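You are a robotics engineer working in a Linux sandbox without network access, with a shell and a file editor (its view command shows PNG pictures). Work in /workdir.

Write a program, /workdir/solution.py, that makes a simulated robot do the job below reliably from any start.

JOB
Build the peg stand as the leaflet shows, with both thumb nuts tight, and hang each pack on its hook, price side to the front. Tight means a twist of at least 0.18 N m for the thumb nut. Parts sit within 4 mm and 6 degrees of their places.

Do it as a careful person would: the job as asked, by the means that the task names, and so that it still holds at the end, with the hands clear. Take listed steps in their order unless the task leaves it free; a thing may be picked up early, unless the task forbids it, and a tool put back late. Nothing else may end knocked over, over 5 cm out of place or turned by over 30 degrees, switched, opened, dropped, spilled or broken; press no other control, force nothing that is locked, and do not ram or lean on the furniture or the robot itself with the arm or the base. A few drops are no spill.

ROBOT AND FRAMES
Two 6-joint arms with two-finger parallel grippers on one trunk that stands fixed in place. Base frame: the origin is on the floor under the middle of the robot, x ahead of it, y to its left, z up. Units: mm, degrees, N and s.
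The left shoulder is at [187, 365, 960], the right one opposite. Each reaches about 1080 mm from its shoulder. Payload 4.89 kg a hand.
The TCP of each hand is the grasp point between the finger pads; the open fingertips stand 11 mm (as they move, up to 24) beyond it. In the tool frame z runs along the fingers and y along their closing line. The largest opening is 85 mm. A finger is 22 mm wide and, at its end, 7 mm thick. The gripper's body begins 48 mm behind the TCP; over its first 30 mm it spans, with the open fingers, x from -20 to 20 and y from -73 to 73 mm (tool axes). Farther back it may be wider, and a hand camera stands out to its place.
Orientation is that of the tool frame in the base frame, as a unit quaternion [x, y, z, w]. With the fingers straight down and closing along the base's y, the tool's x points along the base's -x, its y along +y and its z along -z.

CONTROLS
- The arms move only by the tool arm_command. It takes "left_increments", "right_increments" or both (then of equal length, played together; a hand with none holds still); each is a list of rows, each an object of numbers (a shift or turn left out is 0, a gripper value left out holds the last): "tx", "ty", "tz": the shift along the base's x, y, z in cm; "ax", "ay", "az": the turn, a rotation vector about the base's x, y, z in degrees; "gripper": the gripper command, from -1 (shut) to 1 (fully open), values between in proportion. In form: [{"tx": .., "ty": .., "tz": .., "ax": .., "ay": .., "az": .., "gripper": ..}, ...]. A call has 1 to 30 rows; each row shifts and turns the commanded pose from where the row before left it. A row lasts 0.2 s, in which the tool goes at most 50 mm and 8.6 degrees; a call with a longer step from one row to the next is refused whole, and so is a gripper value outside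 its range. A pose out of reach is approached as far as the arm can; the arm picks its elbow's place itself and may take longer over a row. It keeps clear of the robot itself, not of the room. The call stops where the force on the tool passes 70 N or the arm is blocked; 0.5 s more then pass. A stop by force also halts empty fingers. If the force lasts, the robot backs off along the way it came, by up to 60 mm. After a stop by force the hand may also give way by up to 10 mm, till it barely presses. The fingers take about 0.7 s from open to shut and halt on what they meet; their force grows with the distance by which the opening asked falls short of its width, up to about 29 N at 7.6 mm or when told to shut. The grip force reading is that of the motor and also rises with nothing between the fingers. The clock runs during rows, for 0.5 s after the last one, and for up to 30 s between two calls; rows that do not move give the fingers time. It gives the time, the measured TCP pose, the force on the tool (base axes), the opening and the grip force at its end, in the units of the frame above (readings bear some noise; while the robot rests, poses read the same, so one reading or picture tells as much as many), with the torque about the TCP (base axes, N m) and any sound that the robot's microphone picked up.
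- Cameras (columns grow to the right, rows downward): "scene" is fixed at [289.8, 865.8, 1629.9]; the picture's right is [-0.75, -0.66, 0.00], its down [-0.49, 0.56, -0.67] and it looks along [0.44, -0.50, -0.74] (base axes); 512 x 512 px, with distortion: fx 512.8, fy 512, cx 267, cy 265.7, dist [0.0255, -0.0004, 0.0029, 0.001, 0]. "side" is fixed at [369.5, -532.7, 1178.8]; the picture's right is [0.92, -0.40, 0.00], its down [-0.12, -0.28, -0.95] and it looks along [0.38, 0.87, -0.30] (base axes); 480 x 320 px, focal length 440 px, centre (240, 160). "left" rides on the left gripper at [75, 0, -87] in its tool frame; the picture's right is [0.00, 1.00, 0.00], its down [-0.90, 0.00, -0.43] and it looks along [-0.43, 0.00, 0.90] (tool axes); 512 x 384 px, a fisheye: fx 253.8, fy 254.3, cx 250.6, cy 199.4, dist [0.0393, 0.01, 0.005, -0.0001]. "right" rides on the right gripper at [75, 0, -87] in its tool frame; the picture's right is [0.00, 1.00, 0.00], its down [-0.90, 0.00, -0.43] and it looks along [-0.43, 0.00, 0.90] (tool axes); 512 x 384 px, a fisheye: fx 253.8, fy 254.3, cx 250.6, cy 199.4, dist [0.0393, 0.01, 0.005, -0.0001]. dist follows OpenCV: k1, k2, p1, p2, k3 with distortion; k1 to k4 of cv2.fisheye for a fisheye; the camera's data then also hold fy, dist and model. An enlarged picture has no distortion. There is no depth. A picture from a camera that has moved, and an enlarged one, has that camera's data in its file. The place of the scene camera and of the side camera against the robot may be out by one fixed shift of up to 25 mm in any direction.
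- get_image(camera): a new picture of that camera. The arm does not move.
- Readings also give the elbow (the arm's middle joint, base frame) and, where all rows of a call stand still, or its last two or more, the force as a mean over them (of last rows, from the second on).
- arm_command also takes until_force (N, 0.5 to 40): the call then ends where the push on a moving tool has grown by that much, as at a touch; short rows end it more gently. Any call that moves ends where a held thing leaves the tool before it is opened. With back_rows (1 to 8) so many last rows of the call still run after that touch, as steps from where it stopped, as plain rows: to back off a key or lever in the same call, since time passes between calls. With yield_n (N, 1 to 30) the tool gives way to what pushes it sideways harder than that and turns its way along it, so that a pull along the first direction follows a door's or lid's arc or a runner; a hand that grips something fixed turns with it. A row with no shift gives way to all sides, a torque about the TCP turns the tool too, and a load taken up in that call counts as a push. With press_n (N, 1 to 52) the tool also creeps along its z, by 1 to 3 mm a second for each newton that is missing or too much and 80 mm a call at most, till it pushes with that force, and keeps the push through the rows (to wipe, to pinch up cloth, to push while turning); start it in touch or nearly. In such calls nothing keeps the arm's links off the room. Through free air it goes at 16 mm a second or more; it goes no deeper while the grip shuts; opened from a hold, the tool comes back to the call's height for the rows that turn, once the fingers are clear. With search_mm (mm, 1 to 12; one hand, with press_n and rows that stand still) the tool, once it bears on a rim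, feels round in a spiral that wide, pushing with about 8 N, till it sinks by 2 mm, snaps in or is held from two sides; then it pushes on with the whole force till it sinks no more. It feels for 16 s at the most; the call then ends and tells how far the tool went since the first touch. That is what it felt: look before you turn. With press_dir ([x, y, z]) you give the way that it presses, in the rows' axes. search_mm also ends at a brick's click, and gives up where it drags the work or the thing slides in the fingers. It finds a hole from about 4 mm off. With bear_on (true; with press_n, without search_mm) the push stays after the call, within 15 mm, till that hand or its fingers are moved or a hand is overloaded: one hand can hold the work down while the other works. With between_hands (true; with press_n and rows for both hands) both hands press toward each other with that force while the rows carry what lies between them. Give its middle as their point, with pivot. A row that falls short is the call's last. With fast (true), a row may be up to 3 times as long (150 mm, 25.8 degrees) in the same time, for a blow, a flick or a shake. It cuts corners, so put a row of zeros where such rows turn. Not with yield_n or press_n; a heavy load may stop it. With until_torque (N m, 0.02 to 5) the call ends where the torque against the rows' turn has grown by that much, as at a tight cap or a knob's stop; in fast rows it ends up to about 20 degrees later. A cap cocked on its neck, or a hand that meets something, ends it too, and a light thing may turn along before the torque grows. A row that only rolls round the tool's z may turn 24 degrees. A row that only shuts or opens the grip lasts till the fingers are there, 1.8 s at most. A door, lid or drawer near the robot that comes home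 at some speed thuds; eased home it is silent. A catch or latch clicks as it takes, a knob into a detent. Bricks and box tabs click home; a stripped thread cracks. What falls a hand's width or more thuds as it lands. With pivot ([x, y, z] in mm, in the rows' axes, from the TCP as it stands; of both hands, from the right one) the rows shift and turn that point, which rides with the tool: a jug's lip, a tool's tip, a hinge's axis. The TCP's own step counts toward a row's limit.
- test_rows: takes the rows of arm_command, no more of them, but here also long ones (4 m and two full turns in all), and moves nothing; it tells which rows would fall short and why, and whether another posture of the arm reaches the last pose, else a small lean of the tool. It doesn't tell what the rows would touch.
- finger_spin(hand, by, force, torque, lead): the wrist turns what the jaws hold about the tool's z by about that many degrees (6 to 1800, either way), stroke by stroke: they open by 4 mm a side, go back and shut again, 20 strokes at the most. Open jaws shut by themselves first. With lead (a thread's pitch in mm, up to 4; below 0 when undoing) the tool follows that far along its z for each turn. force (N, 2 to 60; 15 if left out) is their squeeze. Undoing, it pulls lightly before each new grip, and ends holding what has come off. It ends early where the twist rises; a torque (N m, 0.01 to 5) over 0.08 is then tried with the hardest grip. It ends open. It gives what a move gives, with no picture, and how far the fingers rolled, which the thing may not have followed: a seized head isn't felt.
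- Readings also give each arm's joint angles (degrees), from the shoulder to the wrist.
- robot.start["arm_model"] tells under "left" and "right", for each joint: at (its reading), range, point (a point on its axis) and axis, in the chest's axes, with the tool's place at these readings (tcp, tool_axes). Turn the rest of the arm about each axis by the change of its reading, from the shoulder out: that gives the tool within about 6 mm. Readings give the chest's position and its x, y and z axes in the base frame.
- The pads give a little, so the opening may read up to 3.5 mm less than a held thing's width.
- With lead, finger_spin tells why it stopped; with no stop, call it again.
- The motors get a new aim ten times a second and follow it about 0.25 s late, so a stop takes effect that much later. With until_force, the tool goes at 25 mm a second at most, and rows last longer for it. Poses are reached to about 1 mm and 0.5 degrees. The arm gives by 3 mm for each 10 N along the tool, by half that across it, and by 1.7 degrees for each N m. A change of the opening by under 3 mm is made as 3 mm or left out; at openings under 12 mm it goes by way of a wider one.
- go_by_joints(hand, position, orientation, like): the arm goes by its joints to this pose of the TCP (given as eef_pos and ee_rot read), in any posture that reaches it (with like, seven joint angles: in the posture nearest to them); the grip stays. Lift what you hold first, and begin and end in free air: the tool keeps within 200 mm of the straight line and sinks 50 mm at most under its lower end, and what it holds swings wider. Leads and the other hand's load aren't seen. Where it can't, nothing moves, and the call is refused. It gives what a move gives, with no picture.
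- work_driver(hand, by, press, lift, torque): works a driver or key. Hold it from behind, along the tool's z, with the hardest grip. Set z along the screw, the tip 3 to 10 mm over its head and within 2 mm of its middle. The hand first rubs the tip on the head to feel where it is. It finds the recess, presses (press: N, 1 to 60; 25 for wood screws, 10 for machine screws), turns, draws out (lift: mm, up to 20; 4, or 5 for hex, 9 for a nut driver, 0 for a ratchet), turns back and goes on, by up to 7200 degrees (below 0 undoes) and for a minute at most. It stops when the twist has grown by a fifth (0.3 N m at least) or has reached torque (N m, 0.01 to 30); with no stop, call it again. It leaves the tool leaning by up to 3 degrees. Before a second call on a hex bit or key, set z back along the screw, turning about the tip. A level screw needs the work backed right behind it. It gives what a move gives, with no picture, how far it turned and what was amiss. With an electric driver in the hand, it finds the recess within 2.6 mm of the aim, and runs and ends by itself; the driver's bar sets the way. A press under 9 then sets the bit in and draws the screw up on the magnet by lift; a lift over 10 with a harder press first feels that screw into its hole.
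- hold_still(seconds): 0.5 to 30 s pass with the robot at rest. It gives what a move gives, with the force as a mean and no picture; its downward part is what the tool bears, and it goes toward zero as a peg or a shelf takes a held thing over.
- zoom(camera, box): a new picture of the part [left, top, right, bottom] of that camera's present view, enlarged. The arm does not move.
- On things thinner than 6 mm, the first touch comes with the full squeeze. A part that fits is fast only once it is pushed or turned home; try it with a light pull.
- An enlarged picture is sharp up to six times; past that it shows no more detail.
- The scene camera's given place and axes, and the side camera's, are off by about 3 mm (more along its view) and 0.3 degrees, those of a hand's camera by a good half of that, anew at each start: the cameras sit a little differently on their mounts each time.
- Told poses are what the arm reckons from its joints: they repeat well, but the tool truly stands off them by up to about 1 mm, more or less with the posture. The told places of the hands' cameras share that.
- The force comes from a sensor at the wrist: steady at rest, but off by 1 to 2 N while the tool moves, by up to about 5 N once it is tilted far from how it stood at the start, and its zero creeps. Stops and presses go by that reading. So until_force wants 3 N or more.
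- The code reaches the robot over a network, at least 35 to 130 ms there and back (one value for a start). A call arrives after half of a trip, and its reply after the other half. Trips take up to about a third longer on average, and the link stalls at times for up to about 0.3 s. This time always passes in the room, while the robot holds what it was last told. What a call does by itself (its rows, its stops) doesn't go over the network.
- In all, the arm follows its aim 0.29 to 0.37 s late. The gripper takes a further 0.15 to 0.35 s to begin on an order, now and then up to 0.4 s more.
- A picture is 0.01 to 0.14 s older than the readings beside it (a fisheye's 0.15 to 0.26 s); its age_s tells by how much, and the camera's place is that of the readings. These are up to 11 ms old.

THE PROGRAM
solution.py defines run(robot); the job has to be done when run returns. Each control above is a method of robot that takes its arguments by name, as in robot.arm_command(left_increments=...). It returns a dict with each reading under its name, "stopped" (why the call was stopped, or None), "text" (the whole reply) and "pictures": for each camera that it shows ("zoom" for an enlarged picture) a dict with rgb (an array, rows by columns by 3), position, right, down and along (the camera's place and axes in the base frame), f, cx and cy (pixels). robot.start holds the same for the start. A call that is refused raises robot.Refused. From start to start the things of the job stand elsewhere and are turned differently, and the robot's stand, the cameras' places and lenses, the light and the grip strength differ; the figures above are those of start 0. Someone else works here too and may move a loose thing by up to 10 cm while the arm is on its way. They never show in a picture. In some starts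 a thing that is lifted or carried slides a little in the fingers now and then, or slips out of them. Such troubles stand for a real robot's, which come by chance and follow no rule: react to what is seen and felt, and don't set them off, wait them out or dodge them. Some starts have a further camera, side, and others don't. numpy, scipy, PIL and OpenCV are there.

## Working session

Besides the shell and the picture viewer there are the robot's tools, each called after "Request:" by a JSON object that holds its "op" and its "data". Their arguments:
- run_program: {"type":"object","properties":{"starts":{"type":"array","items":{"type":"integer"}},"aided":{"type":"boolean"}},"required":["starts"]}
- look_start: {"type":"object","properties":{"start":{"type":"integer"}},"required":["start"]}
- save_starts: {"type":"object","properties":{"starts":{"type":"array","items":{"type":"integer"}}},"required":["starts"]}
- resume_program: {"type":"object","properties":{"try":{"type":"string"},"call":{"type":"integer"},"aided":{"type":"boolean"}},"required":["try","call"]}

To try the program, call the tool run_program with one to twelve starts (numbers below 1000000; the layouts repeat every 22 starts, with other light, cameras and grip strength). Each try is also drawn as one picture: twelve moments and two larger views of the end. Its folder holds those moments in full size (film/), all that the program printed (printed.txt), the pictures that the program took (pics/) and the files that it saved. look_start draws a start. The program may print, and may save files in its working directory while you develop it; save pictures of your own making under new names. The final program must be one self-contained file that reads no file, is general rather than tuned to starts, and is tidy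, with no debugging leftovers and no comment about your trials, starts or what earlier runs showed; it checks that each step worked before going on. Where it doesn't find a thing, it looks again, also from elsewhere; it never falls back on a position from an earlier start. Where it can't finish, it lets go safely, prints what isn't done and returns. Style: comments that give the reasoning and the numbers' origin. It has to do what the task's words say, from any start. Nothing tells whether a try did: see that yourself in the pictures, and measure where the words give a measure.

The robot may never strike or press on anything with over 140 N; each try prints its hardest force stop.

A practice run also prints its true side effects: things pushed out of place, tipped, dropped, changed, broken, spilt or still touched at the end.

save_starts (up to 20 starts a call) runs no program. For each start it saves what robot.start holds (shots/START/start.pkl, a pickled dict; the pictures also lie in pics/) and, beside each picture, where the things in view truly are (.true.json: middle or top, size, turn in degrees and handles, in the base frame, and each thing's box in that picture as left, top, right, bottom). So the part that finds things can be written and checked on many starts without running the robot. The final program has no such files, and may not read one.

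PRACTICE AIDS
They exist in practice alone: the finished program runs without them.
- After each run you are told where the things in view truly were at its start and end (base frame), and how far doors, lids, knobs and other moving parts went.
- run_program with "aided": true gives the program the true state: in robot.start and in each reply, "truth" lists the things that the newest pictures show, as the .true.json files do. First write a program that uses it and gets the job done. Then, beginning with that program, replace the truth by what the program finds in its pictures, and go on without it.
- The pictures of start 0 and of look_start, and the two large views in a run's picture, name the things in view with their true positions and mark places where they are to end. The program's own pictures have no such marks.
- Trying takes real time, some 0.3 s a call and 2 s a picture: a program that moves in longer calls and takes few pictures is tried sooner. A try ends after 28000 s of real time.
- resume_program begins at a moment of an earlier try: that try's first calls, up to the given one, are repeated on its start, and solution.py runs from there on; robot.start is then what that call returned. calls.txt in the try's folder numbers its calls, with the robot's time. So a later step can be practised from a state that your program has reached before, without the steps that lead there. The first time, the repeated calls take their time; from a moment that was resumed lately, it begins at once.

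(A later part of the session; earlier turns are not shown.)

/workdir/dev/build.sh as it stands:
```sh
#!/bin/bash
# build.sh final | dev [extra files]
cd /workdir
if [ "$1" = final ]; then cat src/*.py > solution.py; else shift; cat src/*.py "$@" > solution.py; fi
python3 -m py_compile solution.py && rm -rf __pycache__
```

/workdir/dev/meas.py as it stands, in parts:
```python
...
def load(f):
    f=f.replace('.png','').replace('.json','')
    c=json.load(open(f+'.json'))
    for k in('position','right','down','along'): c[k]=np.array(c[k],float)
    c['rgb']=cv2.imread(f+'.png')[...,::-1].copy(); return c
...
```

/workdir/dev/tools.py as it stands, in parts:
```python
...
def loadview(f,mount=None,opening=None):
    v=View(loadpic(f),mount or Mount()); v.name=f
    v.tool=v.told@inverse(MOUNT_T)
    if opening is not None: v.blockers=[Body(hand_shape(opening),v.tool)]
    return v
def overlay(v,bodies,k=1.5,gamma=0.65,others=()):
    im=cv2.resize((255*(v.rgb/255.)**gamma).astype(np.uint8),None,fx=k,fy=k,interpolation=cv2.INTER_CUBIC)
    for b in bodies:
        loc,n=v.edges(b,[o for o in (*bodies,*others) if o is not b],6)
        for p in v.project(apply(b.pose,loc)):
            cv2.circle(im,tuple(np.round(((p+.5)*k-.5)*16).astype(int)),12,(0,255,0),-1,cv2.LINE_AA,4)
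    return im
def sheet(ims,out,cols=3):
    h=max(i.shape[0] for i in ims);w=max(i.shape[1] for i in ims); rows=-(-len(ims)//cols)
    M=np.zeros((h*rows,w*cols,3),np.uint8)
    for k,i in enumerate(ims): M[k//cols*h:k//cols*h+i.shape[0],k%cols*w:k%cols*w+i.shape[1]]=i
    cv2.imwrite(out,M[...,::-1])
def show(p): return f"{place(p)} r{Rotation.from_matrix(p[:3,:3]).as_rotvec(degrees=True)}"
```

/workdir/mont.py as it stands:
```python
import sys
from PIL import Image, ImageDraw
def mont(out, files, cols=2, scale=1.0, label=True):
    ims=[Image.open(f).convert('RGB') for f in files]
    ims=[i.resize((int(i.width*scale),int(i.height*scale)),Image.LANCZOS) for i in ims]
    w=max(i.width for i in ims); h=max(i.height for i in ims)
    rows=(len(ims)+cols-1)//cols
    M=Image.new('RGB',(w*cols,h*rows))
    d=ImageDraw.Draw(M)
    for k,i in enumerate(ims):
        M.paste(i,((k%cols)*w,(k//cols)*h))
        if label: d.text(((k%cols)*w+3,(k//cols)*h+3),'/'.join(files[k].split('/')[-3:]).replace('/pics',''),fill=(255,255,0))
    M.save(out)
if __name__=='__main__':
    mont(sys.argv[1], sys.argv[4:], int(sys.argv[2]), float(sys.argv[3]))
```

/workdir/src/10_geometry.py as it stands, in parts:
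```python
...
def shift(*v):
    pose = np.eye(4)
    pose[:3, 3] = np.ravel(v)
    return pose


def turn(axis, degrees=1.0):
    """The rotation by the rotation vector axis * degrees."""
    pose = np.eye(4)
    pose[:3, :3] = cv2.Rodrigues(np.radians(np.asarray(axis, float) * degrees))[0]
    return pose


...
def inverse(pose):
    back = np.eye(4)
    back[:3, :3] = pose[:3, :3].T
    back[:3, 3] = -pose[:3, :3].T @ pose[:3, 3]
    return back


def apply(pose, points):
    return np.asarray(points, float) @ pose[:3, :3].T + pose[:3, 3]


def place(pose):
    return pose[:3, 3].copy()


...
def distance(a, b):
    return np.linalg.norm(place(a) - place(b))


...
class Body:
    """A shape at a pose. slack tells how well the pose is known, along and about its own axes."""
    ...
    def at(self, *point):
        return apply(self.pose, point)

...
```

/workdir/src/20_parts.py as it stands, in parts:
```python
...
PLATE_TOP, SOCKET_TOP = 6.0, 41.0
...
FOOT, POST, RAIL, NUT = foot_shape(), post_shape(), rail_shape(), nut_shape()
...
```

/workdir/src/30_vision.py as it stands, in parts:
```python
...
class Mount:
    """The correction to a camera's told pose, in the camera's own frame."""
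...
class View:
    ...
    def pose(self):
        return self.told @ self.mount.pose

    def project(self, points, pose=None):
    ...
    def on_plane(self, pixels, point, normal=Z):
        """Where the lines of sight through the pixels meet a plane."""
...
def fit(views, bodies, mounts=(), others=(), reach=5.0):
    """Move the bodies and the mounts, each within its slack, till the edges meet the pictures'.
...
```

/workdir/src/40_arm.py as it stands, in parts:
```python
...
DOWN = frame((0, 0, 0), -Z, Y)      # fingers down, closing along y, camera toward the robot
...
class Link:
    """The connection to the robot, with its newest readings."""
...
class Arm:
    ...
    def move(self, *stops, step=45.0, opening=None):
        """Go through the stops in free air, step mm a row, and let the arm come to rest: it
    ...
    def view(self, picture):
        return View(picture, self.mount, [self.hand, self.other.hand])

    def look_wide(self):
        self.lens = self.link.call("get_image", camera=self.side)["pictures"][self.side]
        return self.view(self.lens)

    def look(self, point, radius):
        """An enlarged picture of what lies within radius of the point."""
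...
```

View /workdir/v/a.png

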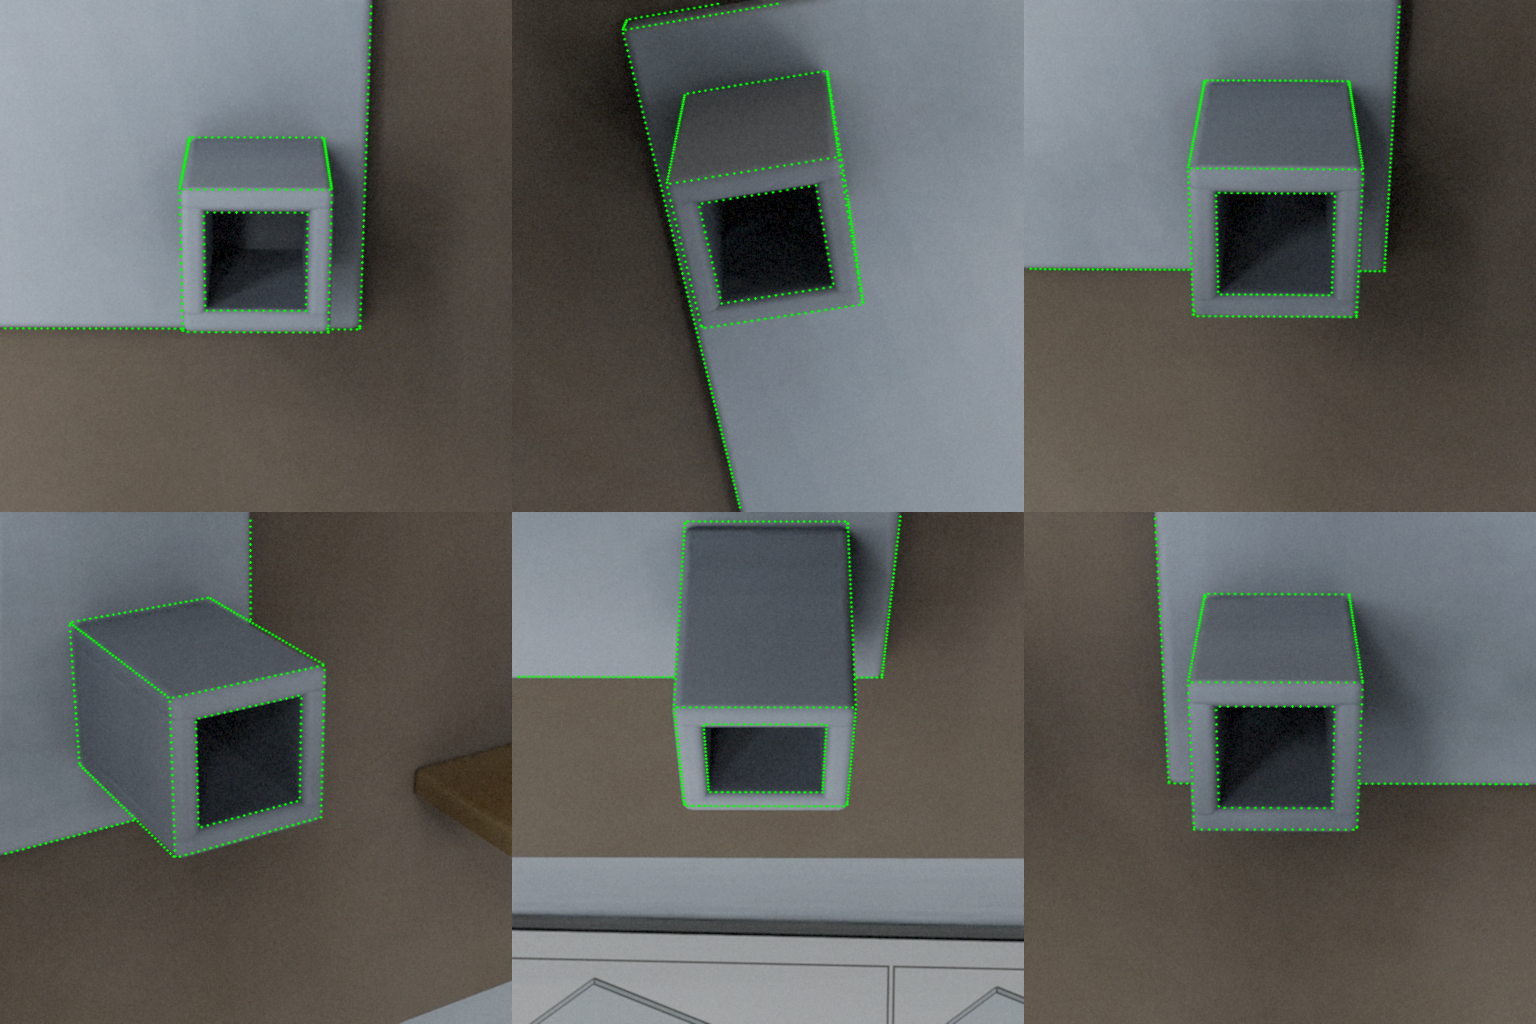

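```bash
cd /workdir && sed -i 's/^MOUNT_SLACK = .*/MOUNT_SLACK = (2.0, 2.0, 3.5, 0.25, 0.25, 0.25)/' src/30_vision.py && cat >> dev/tools.py <<'EOF'
def calib010(s):
    fs=sorted(glob.glob(f'/workdir/runs/010_start{s}/pics/*_zoom.png'))
    m=Mount(); V=[loadview(f,m,85) for f in fs[3:16]]
    foot=Body(FOOT,shift(860,370,749),(2,2,2,.2,.2,1)); fit(V,[foot],[m],reach=14)
    return m,foot,fs
def wire(v,body,im,k=1,col=(255,255,0)):
    for so in body.shape.solids:
        c=np.array(list(itertools.product((-1,1),repeat=3)))
        for i in range(8):
            for j in range(i):
                if np.abs(c[i]-c[j]).sum()==2:
                    pts=apply(body.pose@so.pose,np.linspace(c[i],c[j],8)*so.half)
                    if (apply(inverse(v.pose),pts)[:,2]<5).any(): continue
                    p=((v.project(pts)+.5)*k-.5)
                    cv2.polylines(im,[np.round(p*16).astype(np.int32)],False,col,1,cv2.LINE_AA,4)
    return im
EOF
cat > dev/t3.py <<'EOF'
exec(open('/workdir/dev/tools.py').read())
m,foot,fs=calib010(1)
ims=[]
for f,w in zip(fs[16:20],(85,40,16,0)):
    v=loadview(f,m,w); im=overlay(v,[],1.5,0.4)
    ims.append(wire(v,v.blockers[0],im,1.5))
sheet(ims,'v/a.png',2)
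EOF
python3 dev/t3.py; cat runs/010_start1/printed.txt | head
```

```text
85.2
40.4
16.4
0.0
```

View /workdir/v/a.png

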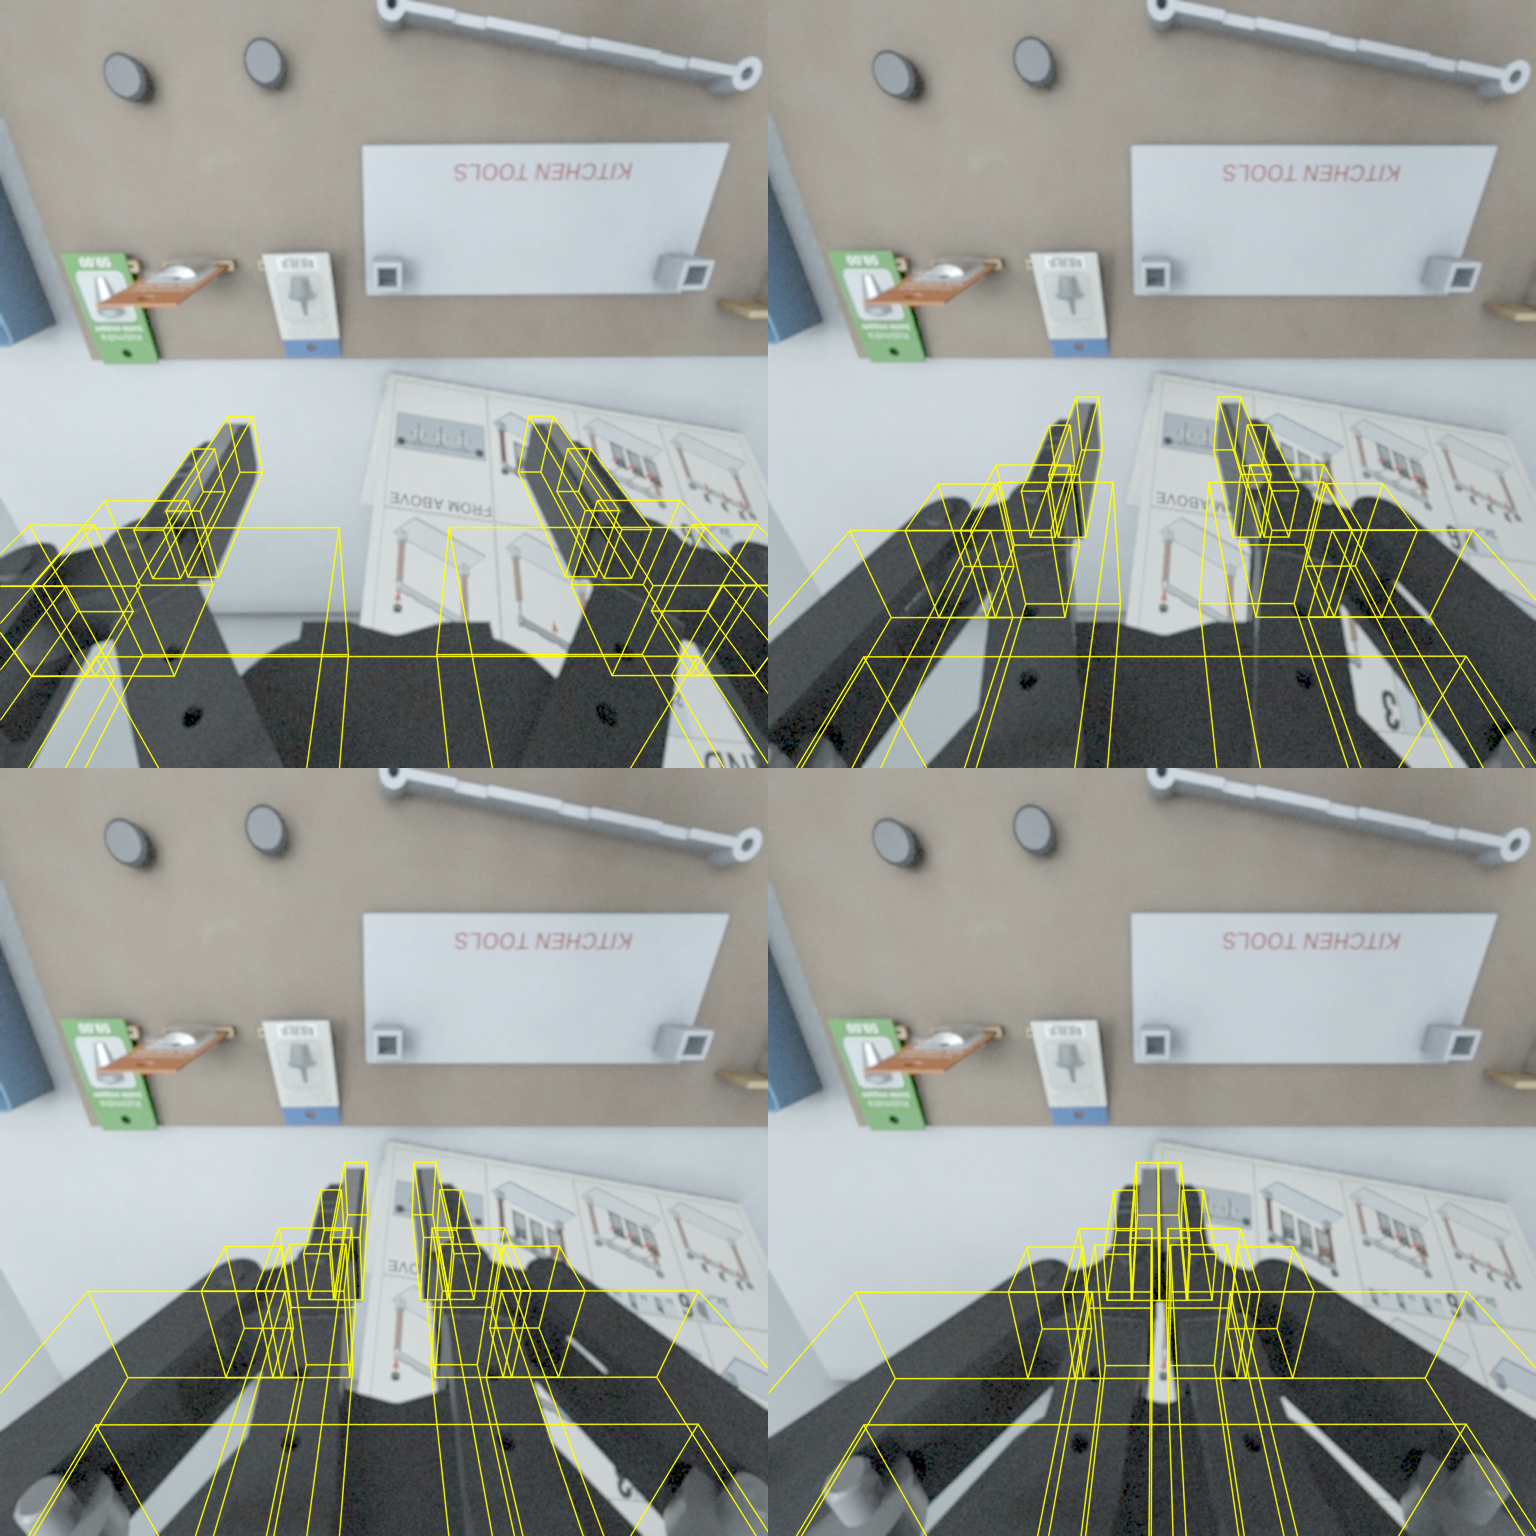

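```bash
cd /workdir
python3 - <<'EOF'
import cv2,numpy as np
ims=[]
for s in (0,1,6):
    im=cv2.imread(f'/workdir/runs/010_start{s}/pics/052_zoom.png')[::-1,::-1]
    ims.append(cv2.resize(im[230:430,130:430],None,fx=1.8,fy=1.8,interpolation=cv2.INTER_CUBIC))
top=np.hstack([cv2.resize(cv2.imread(f'/workdir/runs/010_start{s}/pics/002_left.png'),(540,405)) for s in (0,1,6)])
cv2.imwrite('/workdir/v/a.png',np.vstack([top,np.hstack(ims)]))
EOF
ls runs/002_start0/pics runs/003_start1/pics | head -60; nproc
```

```text
runs/002_start0/pics:
000_left.json
000_left.png
000_right.json
000_right.png
000_scene.json
000_scene.png
000_side.json
000_side.png
001_zoom.json
001_zoom.png
002_zoom.json
002_zoom.png
003_zoom.json
003_zoom.png
004_zoom.json
004_zoom.png
005_zoom.json
005_zoom.png
006_zoom.json
006_zoom.png
007_zoom.json
007_zoom.png
008_zoom.json
008_zoom.png
009_zoom.json
009_zoom.png
010_zoom.json
010_zoom.png

runs/003_start1/pics:
000_left.json
000_left.png
000_right.json
000_right.png
000_scene.json
000_scene.png
000_side.json
000_side.png
001_zoom.json
001_zoom.png
002_zoom.json
002_zoom.png
003_zoom.json
003_zoom.png
004_zoom.json
004_zoom.png
006_right.json
006_right.png
007_zoom.json
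007_zoom.png
2[ WARN:0@0.036] global loadsave.cpp:275 findDecoder imread_('/workdir/runs/010_start1/pics/052_zoom.png'): can't open/read file: check file path/integrity
Traceback (most recent call last):
  File "<stdin>", line 4, in <module>
TypeError: 'NoneType' object is not subscriptable
```

View /workdir/v/a.png

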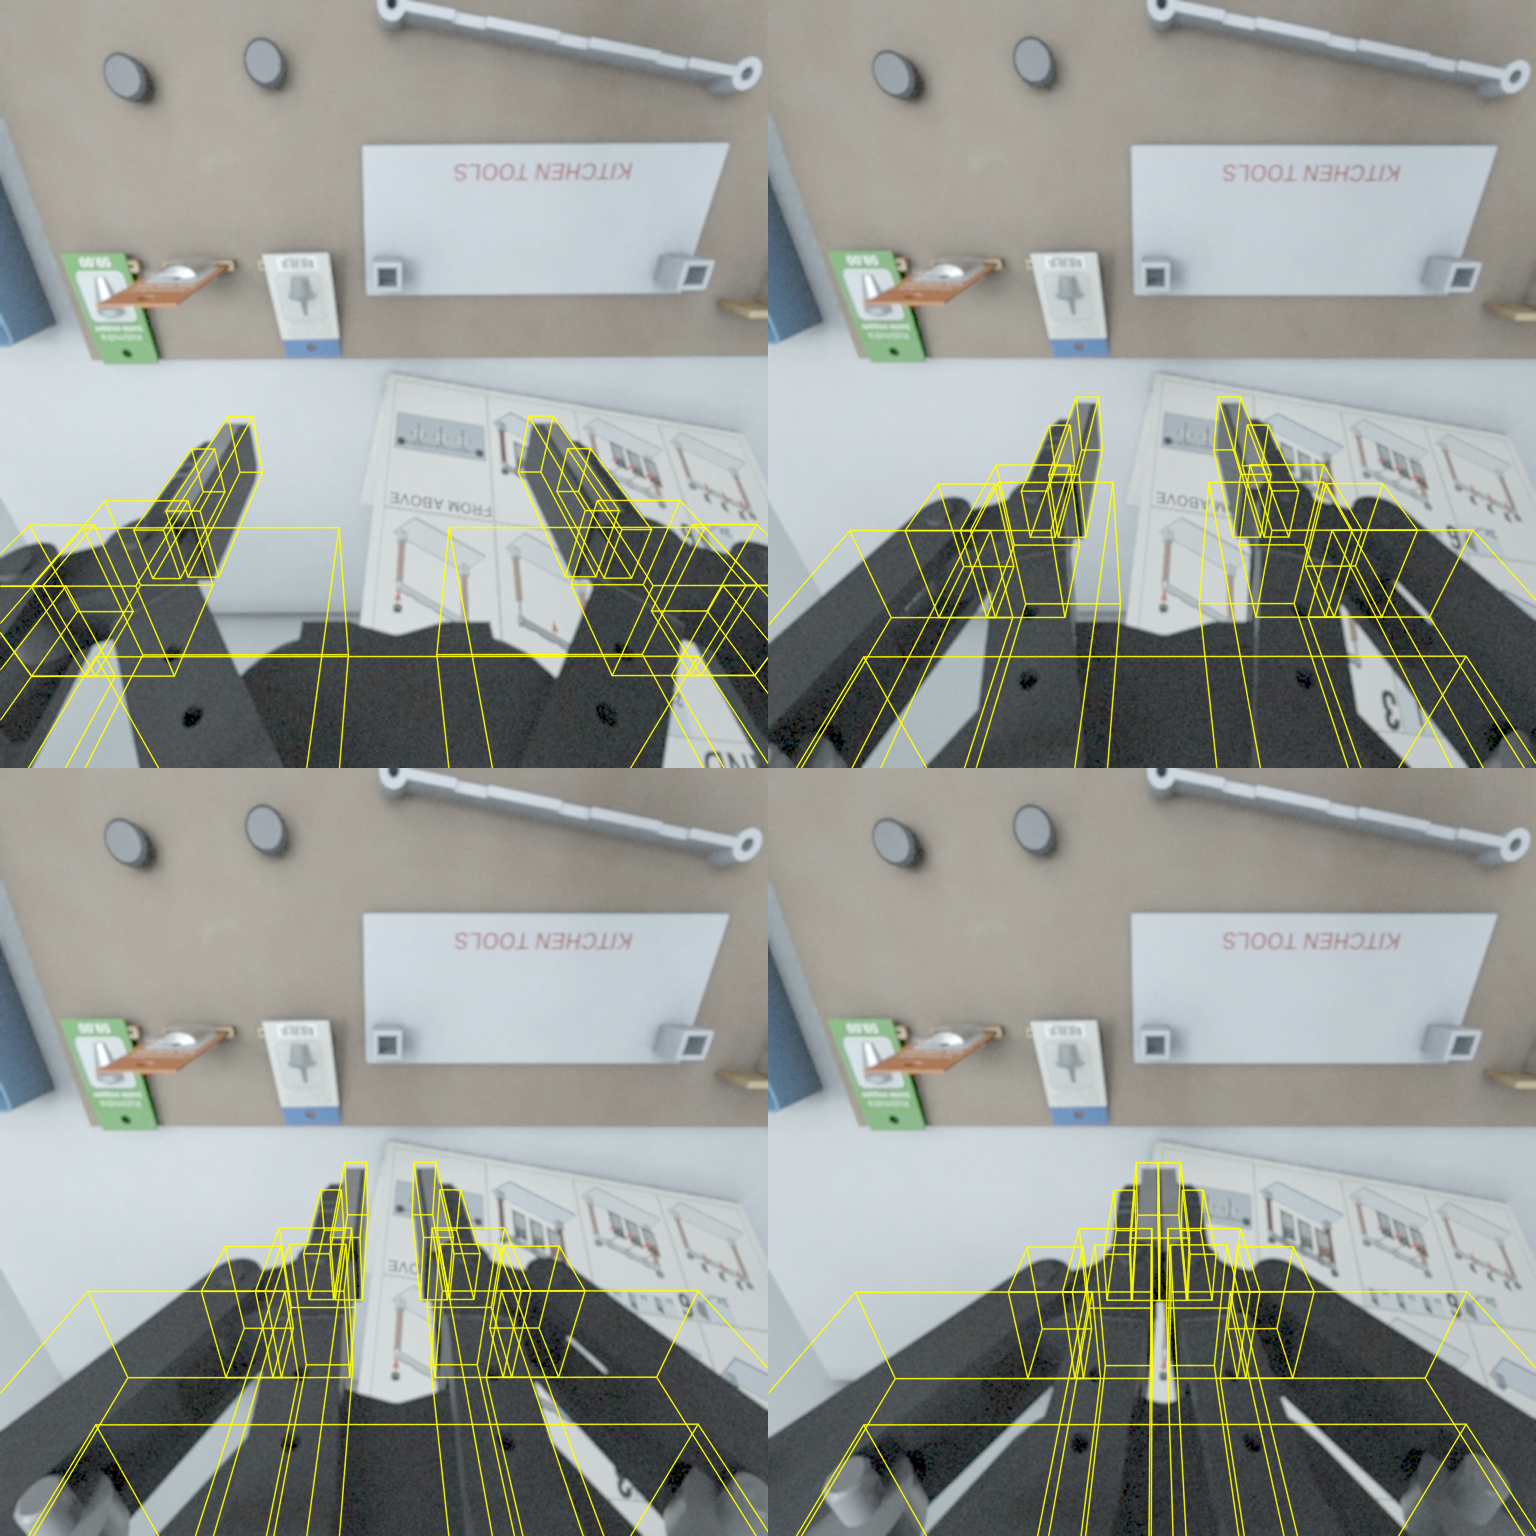

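```bash
cd /workdir && python3 - <<'EOF'
import cv2,numpy as np,glob
ims=[];tops=[]
for s in (0,1,6):
    im=cv2.imread(sorted(glob.glob(f'/workdir/runs/010_start{s}/pics/*_zoom.png'))[-1])[::-1,::-1]
    ims.append(cv2.resize(im[230:430,100:400],None,fx=1.8,fy=1.8,interpolation=cv2.INTER_CUBIC))
    tops.append(cv2.resize(cv2.imread(sorted(glob.glob(f'/workdir/runs/010_start{s}/pics/*_left.png'))[1]),(540,405)))
cv2.imwrite('/workdir/v/c.png',np.vstack([np.hstack(tops),np.hstack(ims)]))
EOF
```

```text
(no output)
```

View /workdir/v/c.png

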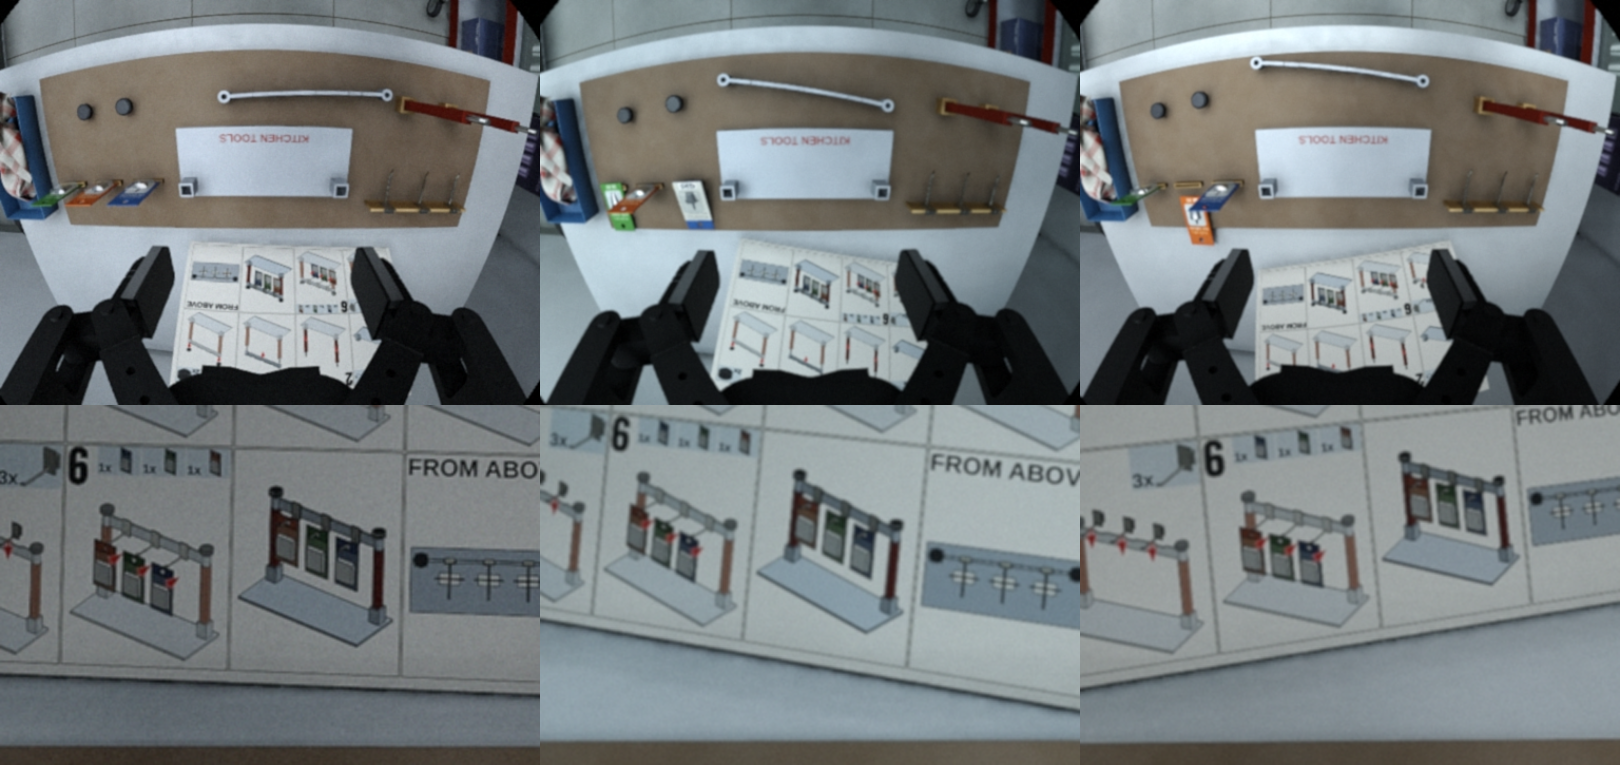

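```bash
cd /workdir && python3 - <<'EOF'
import pickle,numpy as np,json,glob
for s in range(12):
    d=pickle.load(open(f'shots/{s}/start.pkl','rb'))
    print(s,d['left_eef_pos'],d['left_ee_rot'],d['right_eef_pos'],d['right_ee_rot'],d['chest position'])
t=json.load(open(glob.glob('shots/1/pics/*scene.true.json')[0]))
for x in (t if isinstance(t,list) else t.get('things',t)): print(str(x)[:230])
EOF
ls runs/010_start1/pics | head -30
```

```text
0 [330.8, 708.5, 1090.0] [0.0, 1.0, 0.0, 0.0] [554.9, -84.1, 1023.0] [0.001, 1.0, 0.001, 0.0] [0.1, 0.0, 960.1]
1 [547.3, 555.7, 1042.9] [0.0, 1.0, 0.0, 0.0] [557.9, -53.8, 1083.4] [0.001, 1.0, 0.001, 0.0] [0.2, 0.1, 960.1]
2 [347.4, 709.7, 1088.5] [0.0, 1.0, 0.0, 0.0] [555.8, -72.1, 1098.4] [0.0, 1.0, 0.001, 0.001] [0.2, -0.0, 960.1]
3 [501.9, 489.7, 1019.3] [0.0, 1.0, 0.0, 0.0] [560.4, -2.1, 1091.6] [0.0, 1.0, 0.001, 0.0] [0.1, -0.2, 960.0]
4 [360.3, 715.0, 1056.6] [0.0, 1.0, 0.0, 0.0] [559.5, -29.9, 1057.9] [0.0, 1.0, 0.0, 0.001] [0.1, -0.0, 960.0]
5 [338.9, 705.9, 1012.6] [0.0, 1.0, 0.0, 0.0] [557.3, -56.5, 1009.9] [-0.001, 1.0, 0.0, 0.0] [0.1, -0.3, 960.0]
6 [580.3, 503.0, 1050.9] [0.0, 1.0, 0.0, 0.0] [559.5, -28.9, 1082.5] [0.001, 1.0, 0.001, 0.0] [-0.0, -0.0, 960.0]
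7 [351.0, 714.3, 1037.0] [0.001, 1.0, 0.0, 0.002] [553.5, -87.1, 1033.8] [0.0, 1.0, 0.001, 0.0] [-0.1, -0.1, 960.0]
8 [356.7, 717.4, 1029.9] [0.0, 1.0, 0.0, 0.0] [550.6, -106.5, 1026.6] [0.0, 1.0, 0.001, 0.0] [0.1, 0.1, 960.1]
9 [353.1, 714.9, 1017.0] [-0.001, 1.0, 0.0, 0.0] [557.6, -52.4, 1037.6] [0.0, 1.0, 0.001, 0.0] [0.1, -0.1, 959.9]
10 [329.1, 713.8, 1024.7] [0.0, 1.0, 0.0, 0.001] [560.4, -8.0, 1086.1] [0.0, 1.0, 0.001, 0.0] [-0.0, 0.1, 960.0]
11 [332.7, 703.4, 1075.3] [0.0, 1.0, -0.001, 0.0] [554.6, -79.5, 1108.8] [0.0, 1.0, 0.0, -0.001] [0.2, -0.0, 960.1]
{'name': 'stand post', 'centre': [710.0, 700.0, 854.0], 'size': [16.0, 16.0, 211.0], 'yaw': -90.0, 'tilt': 0, 'foot_top_z': [749.0, 960.0], 'box': [222, 345, 243, 458]}
{'name': 'stand post', 'centre': [710.0, 610.0, 854.0], 'size': [16.0, 16.0, 211.0], 'yaw': -90.0, 'tilt': 0, 'foot_top_z': [749.0, 960.0], 'box': [249, 300, 265, 408]}
{'name': 'notched rail', 'centre': [697.0, 372.0, 761.0], 'size': [279.0, 19.0, 25.0], 'yaw': 81.0, 'tilt': 0, 'foot_top_z': [749.0, 774.0], 'box': [272, 269, 345, 368]}
{'name': 'display hook', 'centre': [861.0, 745.0, 781.0], 'size': [20.0, 79.0, 38.0], 'yaw': -90.0, 'tilt': 1, 'foot_top_z': [761.0, 801.0], 'box': [87, 421, 144, 455]}
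{'name': 'tea infuser pack', 'centre': [858.0, 68.0, 805.0], 'size': [56.0, 22.0, 112.0], 'yaw': -90.0, 'tilt': 3, 'foot_top_z': [748.0, 861.0], 'box': [275, 178, 289, 227]}
{'name': 'display hook', 'centre': [861.0, 670.0, 781.0], 'size': [20.0, 79.0, 38.0], 'yaw': -90.0, 'tilt': 1, 'foot_top_z': [761.0, 801.0], 'box': [118, 382, 171, 412]}
{'name': 'bottle stopper pack', 'centre': [899.0, -22.0, 760.0], 'size': [56.0, 22.0, 112.0], 'yaw': -90.0, 'tilt': 92, 'foot_top_z': [747.0, 774.0], 'box': [252, 194, 302, 211]}
{'name': 'display hook', 'centre': [861.0, 595.0, 781.0], 'size': [20.0, 79.0, 38.0], 'yaw': -90.0, 'tilt': 1, 'foot_top_z': [761.0, 801.0], 'box': [145, 348, 194, 377]}
{'name': 'oil pourer pack', 'centre': [897.0, 162.0, 763.0], 'size': [56.0, 22.0, 112.0], 'yaw': 91.0, 'tilt': 104, 'foot_top_z': [739.0, 787.0], 'box': [224, 229, 279, 245]}
{'name': 'thumb nut', 'centre': [707.0, 150.0, 758.0], 'size': [30.0, 30.0, 18.0], 'yaw': 17.0, 'tilt': 0, 'foot_top_z': [749.0, 767.0], 'box': [328, 246, 343, 257]}
{'name': 'thumb nut', 'centre': [715.0, 45.0, 758.0], 'size': [30.0, 30.0, 18.0], 'yaw': -90.0, 'tilt': 0, 'foot_top_z': [749.0, 767.0], 'box': [336, 222, 350, 233]}
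{'name': 'tea towel', 'centre': [773.0, -147.0, 780.0], 'corners': [[853.0, -117.0, 745.0], [651.0, -112.0, 789.0], [643.0, -135.0, 797.0], [892.0, -175.0, 756.0]], 'top_z': 832.0, 'own_corners': [[745.0, -114.0, 745.0], [868.0, -
{'name': 'blue towel tub', 'centre': [790.0, -165.0, 767.0], 'size': [140.0, 260.0, 55.0], 'yaw': -90.0, 'tilt': 0, 'foot_top_z': [740.0, 795.0], 'box': [280, 157, 389, 211]}
{'name': 'brown work board', 'centre': [795.0, 370.0, 764.0], 'size': [880.0, 320.0, 49.0], 'yaw': -90.0, 'tilt': 0, 'foot_top_z': [740.0, 789.0], 'box': [32, 199, 388, 536]}
{'name': 'stand foot', 'centre': [823.0, 370.0, 769.0], 'size': [300.0, 125.0, 41.0], 'yaw': -90.0, 'tilt': 0, 'foot_top_z': [749.0, 790.0], 'box': [182, 244, 302, 364]}
000_left.json
000_left.png
000_right.json
000_right.png
000_scene.json
000_scene.png
000_side.json
000_side.png
002_left.json
002_left.png
003_zoom.json
003_zoom.png
004_zoom.json
004_zoom.png
005_zoom.json
005_zoom.png
008_zoom.json
008_zoom.png
010_zoom.json
010_zoom.png
013_zoom.json
013_zoom.png
015_zoom.json
015_zoom.png
018_zoom.json
018_zoom.png
020_zoom.json
020_zoom.png
023_zoom.json
023_zoom.png
```

```bash
cd /workdir && grep -n -i "right\|'R'\|R\." runs/009_start4/solution.py | head -20; python3 mont.py v/a.png 4 0.8 shots/{2,3,5,7}/pics/000_scene.png shots/{2,3,5,7}/pics/000_right.png
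```

```text
13:    x,y,z=d@p['right'],d@p['down'],d@p['along']
30:        s.r.update({a:b for a,b in r.items() if a!='pictures'})
62:        if h in('left','right'):
63:            p,R=s.pose(h); c.update(position=p+R@CAM_T,along=R@CAM_A,right=R[:,1],down=np.cross(R@CAM_A,R[:,1]))
79:        extra=[l[:200] for l in g.r['text'].split('\n') if not l.startswith(('left_','right_','chest','clock','left joints','right joints'))]
81:    def truth(g,n): print('  ',n,[ (t['centre'],t['yaw'],t['tilt']) for t in g.r.get('truth',[]) if n in t['name']])
```

View /workdir/v/a.png

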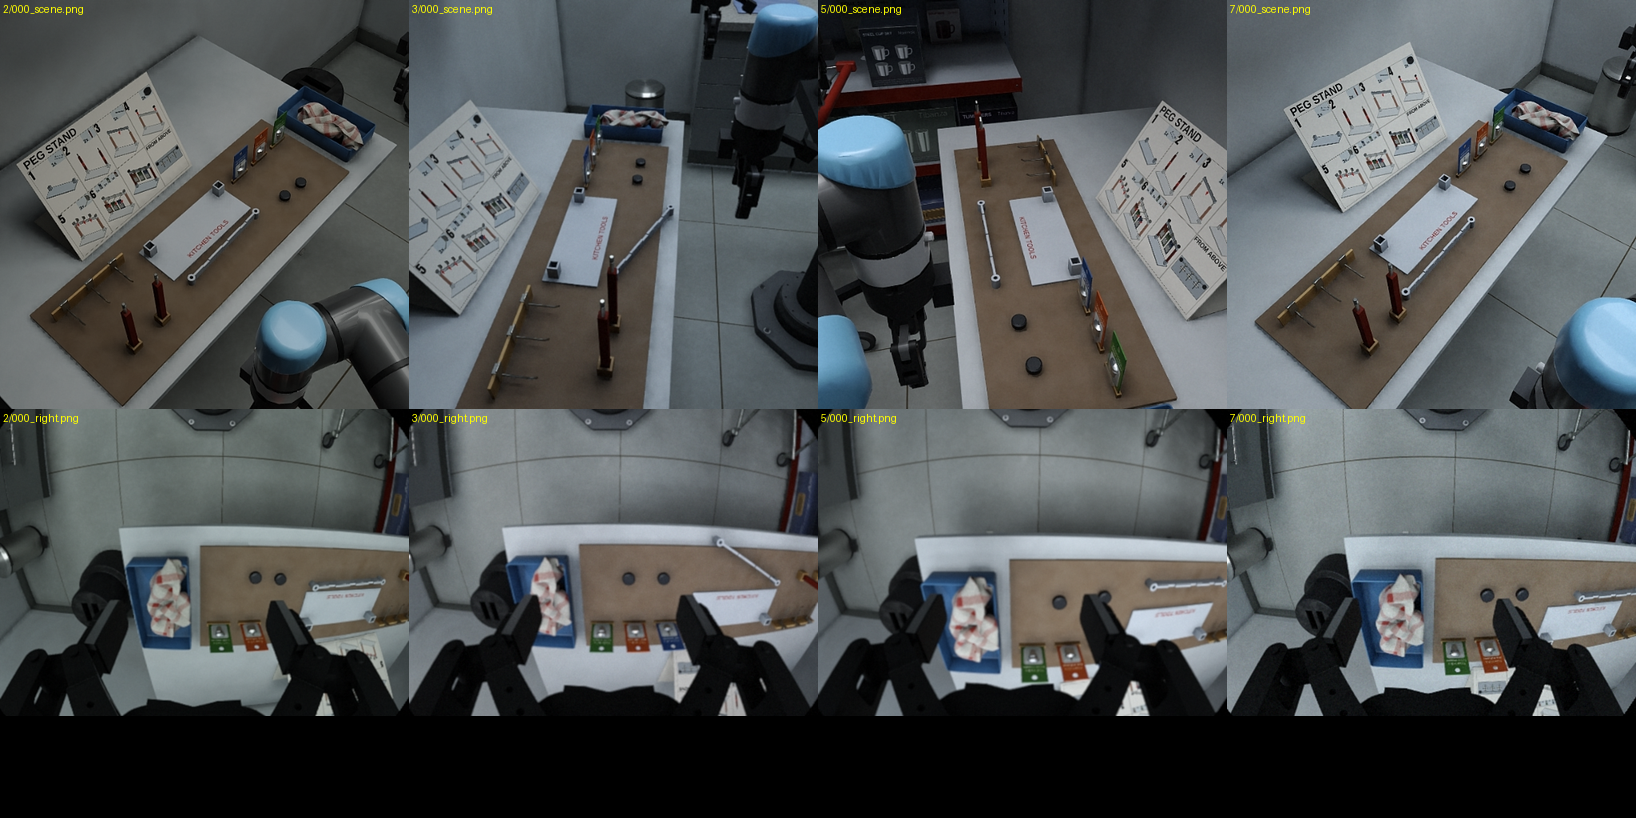

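```bash
cd /workdir && cat > src/50_finding.py <<'EOF'


# ----------------------------------------------------------------------------------------------
# Finding the parts among everything else on the table.
# ----------------------------------------------------------------------------------------------

def spot_foot(view):
    """The foot in a wide picture, or None: a light plate whose known size tells its distance."""
    grey = cv2.GaussianBlur(cv2.cvtColor(view.rgb, cv2.COLOR_RGB2GRAY), (0, 0), 1.0)
    eye, found = place(view.pose), []
    for level in np.percentile(grey, range(35, 96, 6)):
        # The opening parts the plate from a rail that touches it.
        light = cv2.morphologyEx((grey > level).astype(np.uint8), cv2.MORPH_OPEN, np.ones((9, 9)))
        for outline in cv2.findContours(light, cv2.RETR_LIST, cv2.CHAIN_APPROX_NONE)[0]:
            flat = view.on_plane(outline[:, 0].astype(float), eye - 400 * Z)[:, :2]
            middle, sides, angle = cv2.minAreaRect(flat.astype(np.float32))
            if (min(sides) < 60 or not 2.0 < max(sides) / min(sides) < 2.7
                    or cv2.contourArea(flat.astype(np.float32)) < 0.8 * np.prod(sides)):
                continue
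            middle = eye + (np.r_[middle, eye[2] - 400] - eye) * 300 / max(sides)
            if any(np.linalg.norm(middle - other.middle) < 25 and other.support > 0.6
                   for other in found):
                continue
            for yaw in angle + 90 * (sides[0] > sides[1]) + np.array([0, 180]):
                pose = shift(middle) @ turn(Z, yaw) @ shift(37.5, 0, -PLATE_TOP)
                found.append(Body(FOOT, pose, (10, 10, 15, 0, 0, 2)))
                fit([view], found[-1:], reach=5)
    return max((foot for foot in found if foot.support > 0.4), key=lambda foot: foot.support,
               default=None)
EOF
cat > dev/t4.py <<'EOF'
exec(open('/workdir/dev/tools.py').read())
import time
for s in (0,1,6):
    v=loadview(f'runs/010_start{s}/pics/002_left',None,85)
    t=time.time(); f=spot_foot(v); print(s,f and (show(f.pose),f.support),time.time()-t)
for s in range(12):
    v=loadview(f'shots/{s}/pics/000_right',None,85)
    t=time.time(); f=spot_foot(v); print(s,f and (show(f.pose),f.support),time.time()-t)
EOF
python3 dev/t4.py
```

```text
0 ('[858.58 368.81 747.65] r[ 0.    0.   -0.24]', np.float64(0.8474567696111789)) 0.1434016227722168
1 ('[862.03 369.76 749.55] r[ 0.    0.   -0.04]', np.float64(0.8175924933085995)) 0.11332058906555176
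6 ('[859.78 366.06 746.71] r[0.   0.   0.05]', np.float64(0.845756397571035)) 0.09947896003723145
0 ('[858.21 365.17 754.23] r[0.  0.  0.2]', np.float64(0.6566780575437974)) 0.15403318405151367
1 ('[860.04 365.87 749.31] r[ 0.    0.   -0.28]', np.float64(0.7604871055449711)) 0.1343708038330078
2 ('[859.89 370.3  745.8 ] r[0.   0.   0.24]', np.float64(0.7723456791791458)) 0.20849251747131348
3 None 0.02686762809753418
4 ('[860.44 366.49 744.44] r[0.   0.   0.47]', np.float64(0.7704998150448097)) 0.1637706756591797
5 ('[856.71 369.74 744.  ] r[0.   0.   0.37]', np.float64(0.7584645904003884)) 0.1317453384399414
6 ('[855.02 366.93 746.78] r[0.  0.  0.2]', np.float64(0.7498976224304811)) 0.09328675270080566
7 ('[860.51 363.24 752.91] r[ 0.    0.   -0.03]', np.float64(0.6488069723597496)) 0.09158730506896973
8 ('[860.74 365.99 749.24] r[0.   0.   0.24]', np.float64(0.737469573590706)) 0.13895893096923828
9 ('[859.46 376.88 745.9 ] r[ 0.    0.   -0.08]', np.float64(0.753301839853771)) 0.22118687629699707
10 None 0.02637171745300293
11 ('[857.12 369.38 752.94] r[0.   0.   0.28]', np.float64(0.7213924242047727)) 0.1286146640777588
```

```bash
cd /workdir && cat > dev/exp.py <<'EOF'
def run(robot):
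    import json
    link=Link(robot); L,R=Arm(link,'left'),Arm(link,'right'); L.other,R.other=R,L
    A=np.array
    R.move(shift(480,-330,1110)@DOWN)
    L.move(shift(0,0,1110-L.pose[2,3])@L.pose, shift(775,370,1110)@DOWN)
    foot=spot_foot(L.look_wide()); print(place(foot.pose).round(1),foot.support)
    json.dump(link.readings['truth'],open('truth.json','w'))
    for dx,dy in ((-85,0),(-85,260),(-230,260),(-230,0),(-230,-260),(-85,-260)):
        L.move(foot.pose@shift(dx,dy,360)@turn(Y,-15*(dx<-100))@DOWN); L.look(foot.at(-65,dy,0),215)
    L.move(foot.pose@shift(0,0,300)@turn(Y,-40)@DOWN); L.look(foot.at(230,0,90),280)
    lf=[t for t in link.readings['truth'] if 'leaf' in t['name'] or 'sheet' in t['name']]; print([t['name'] for t in link.readings['truth']] if not lf else (lf[0]['centre'],lf[0]['yaw']))
    if lf:
        c=A(lf[0]['centre']); L.look(apply(shift(c)@turn(Z,lf[0]['yaw']+90),(-55,-20,-65)),90)
EOF
dev/build.sh dev dev/exp.py
```

```text
(no output)
```

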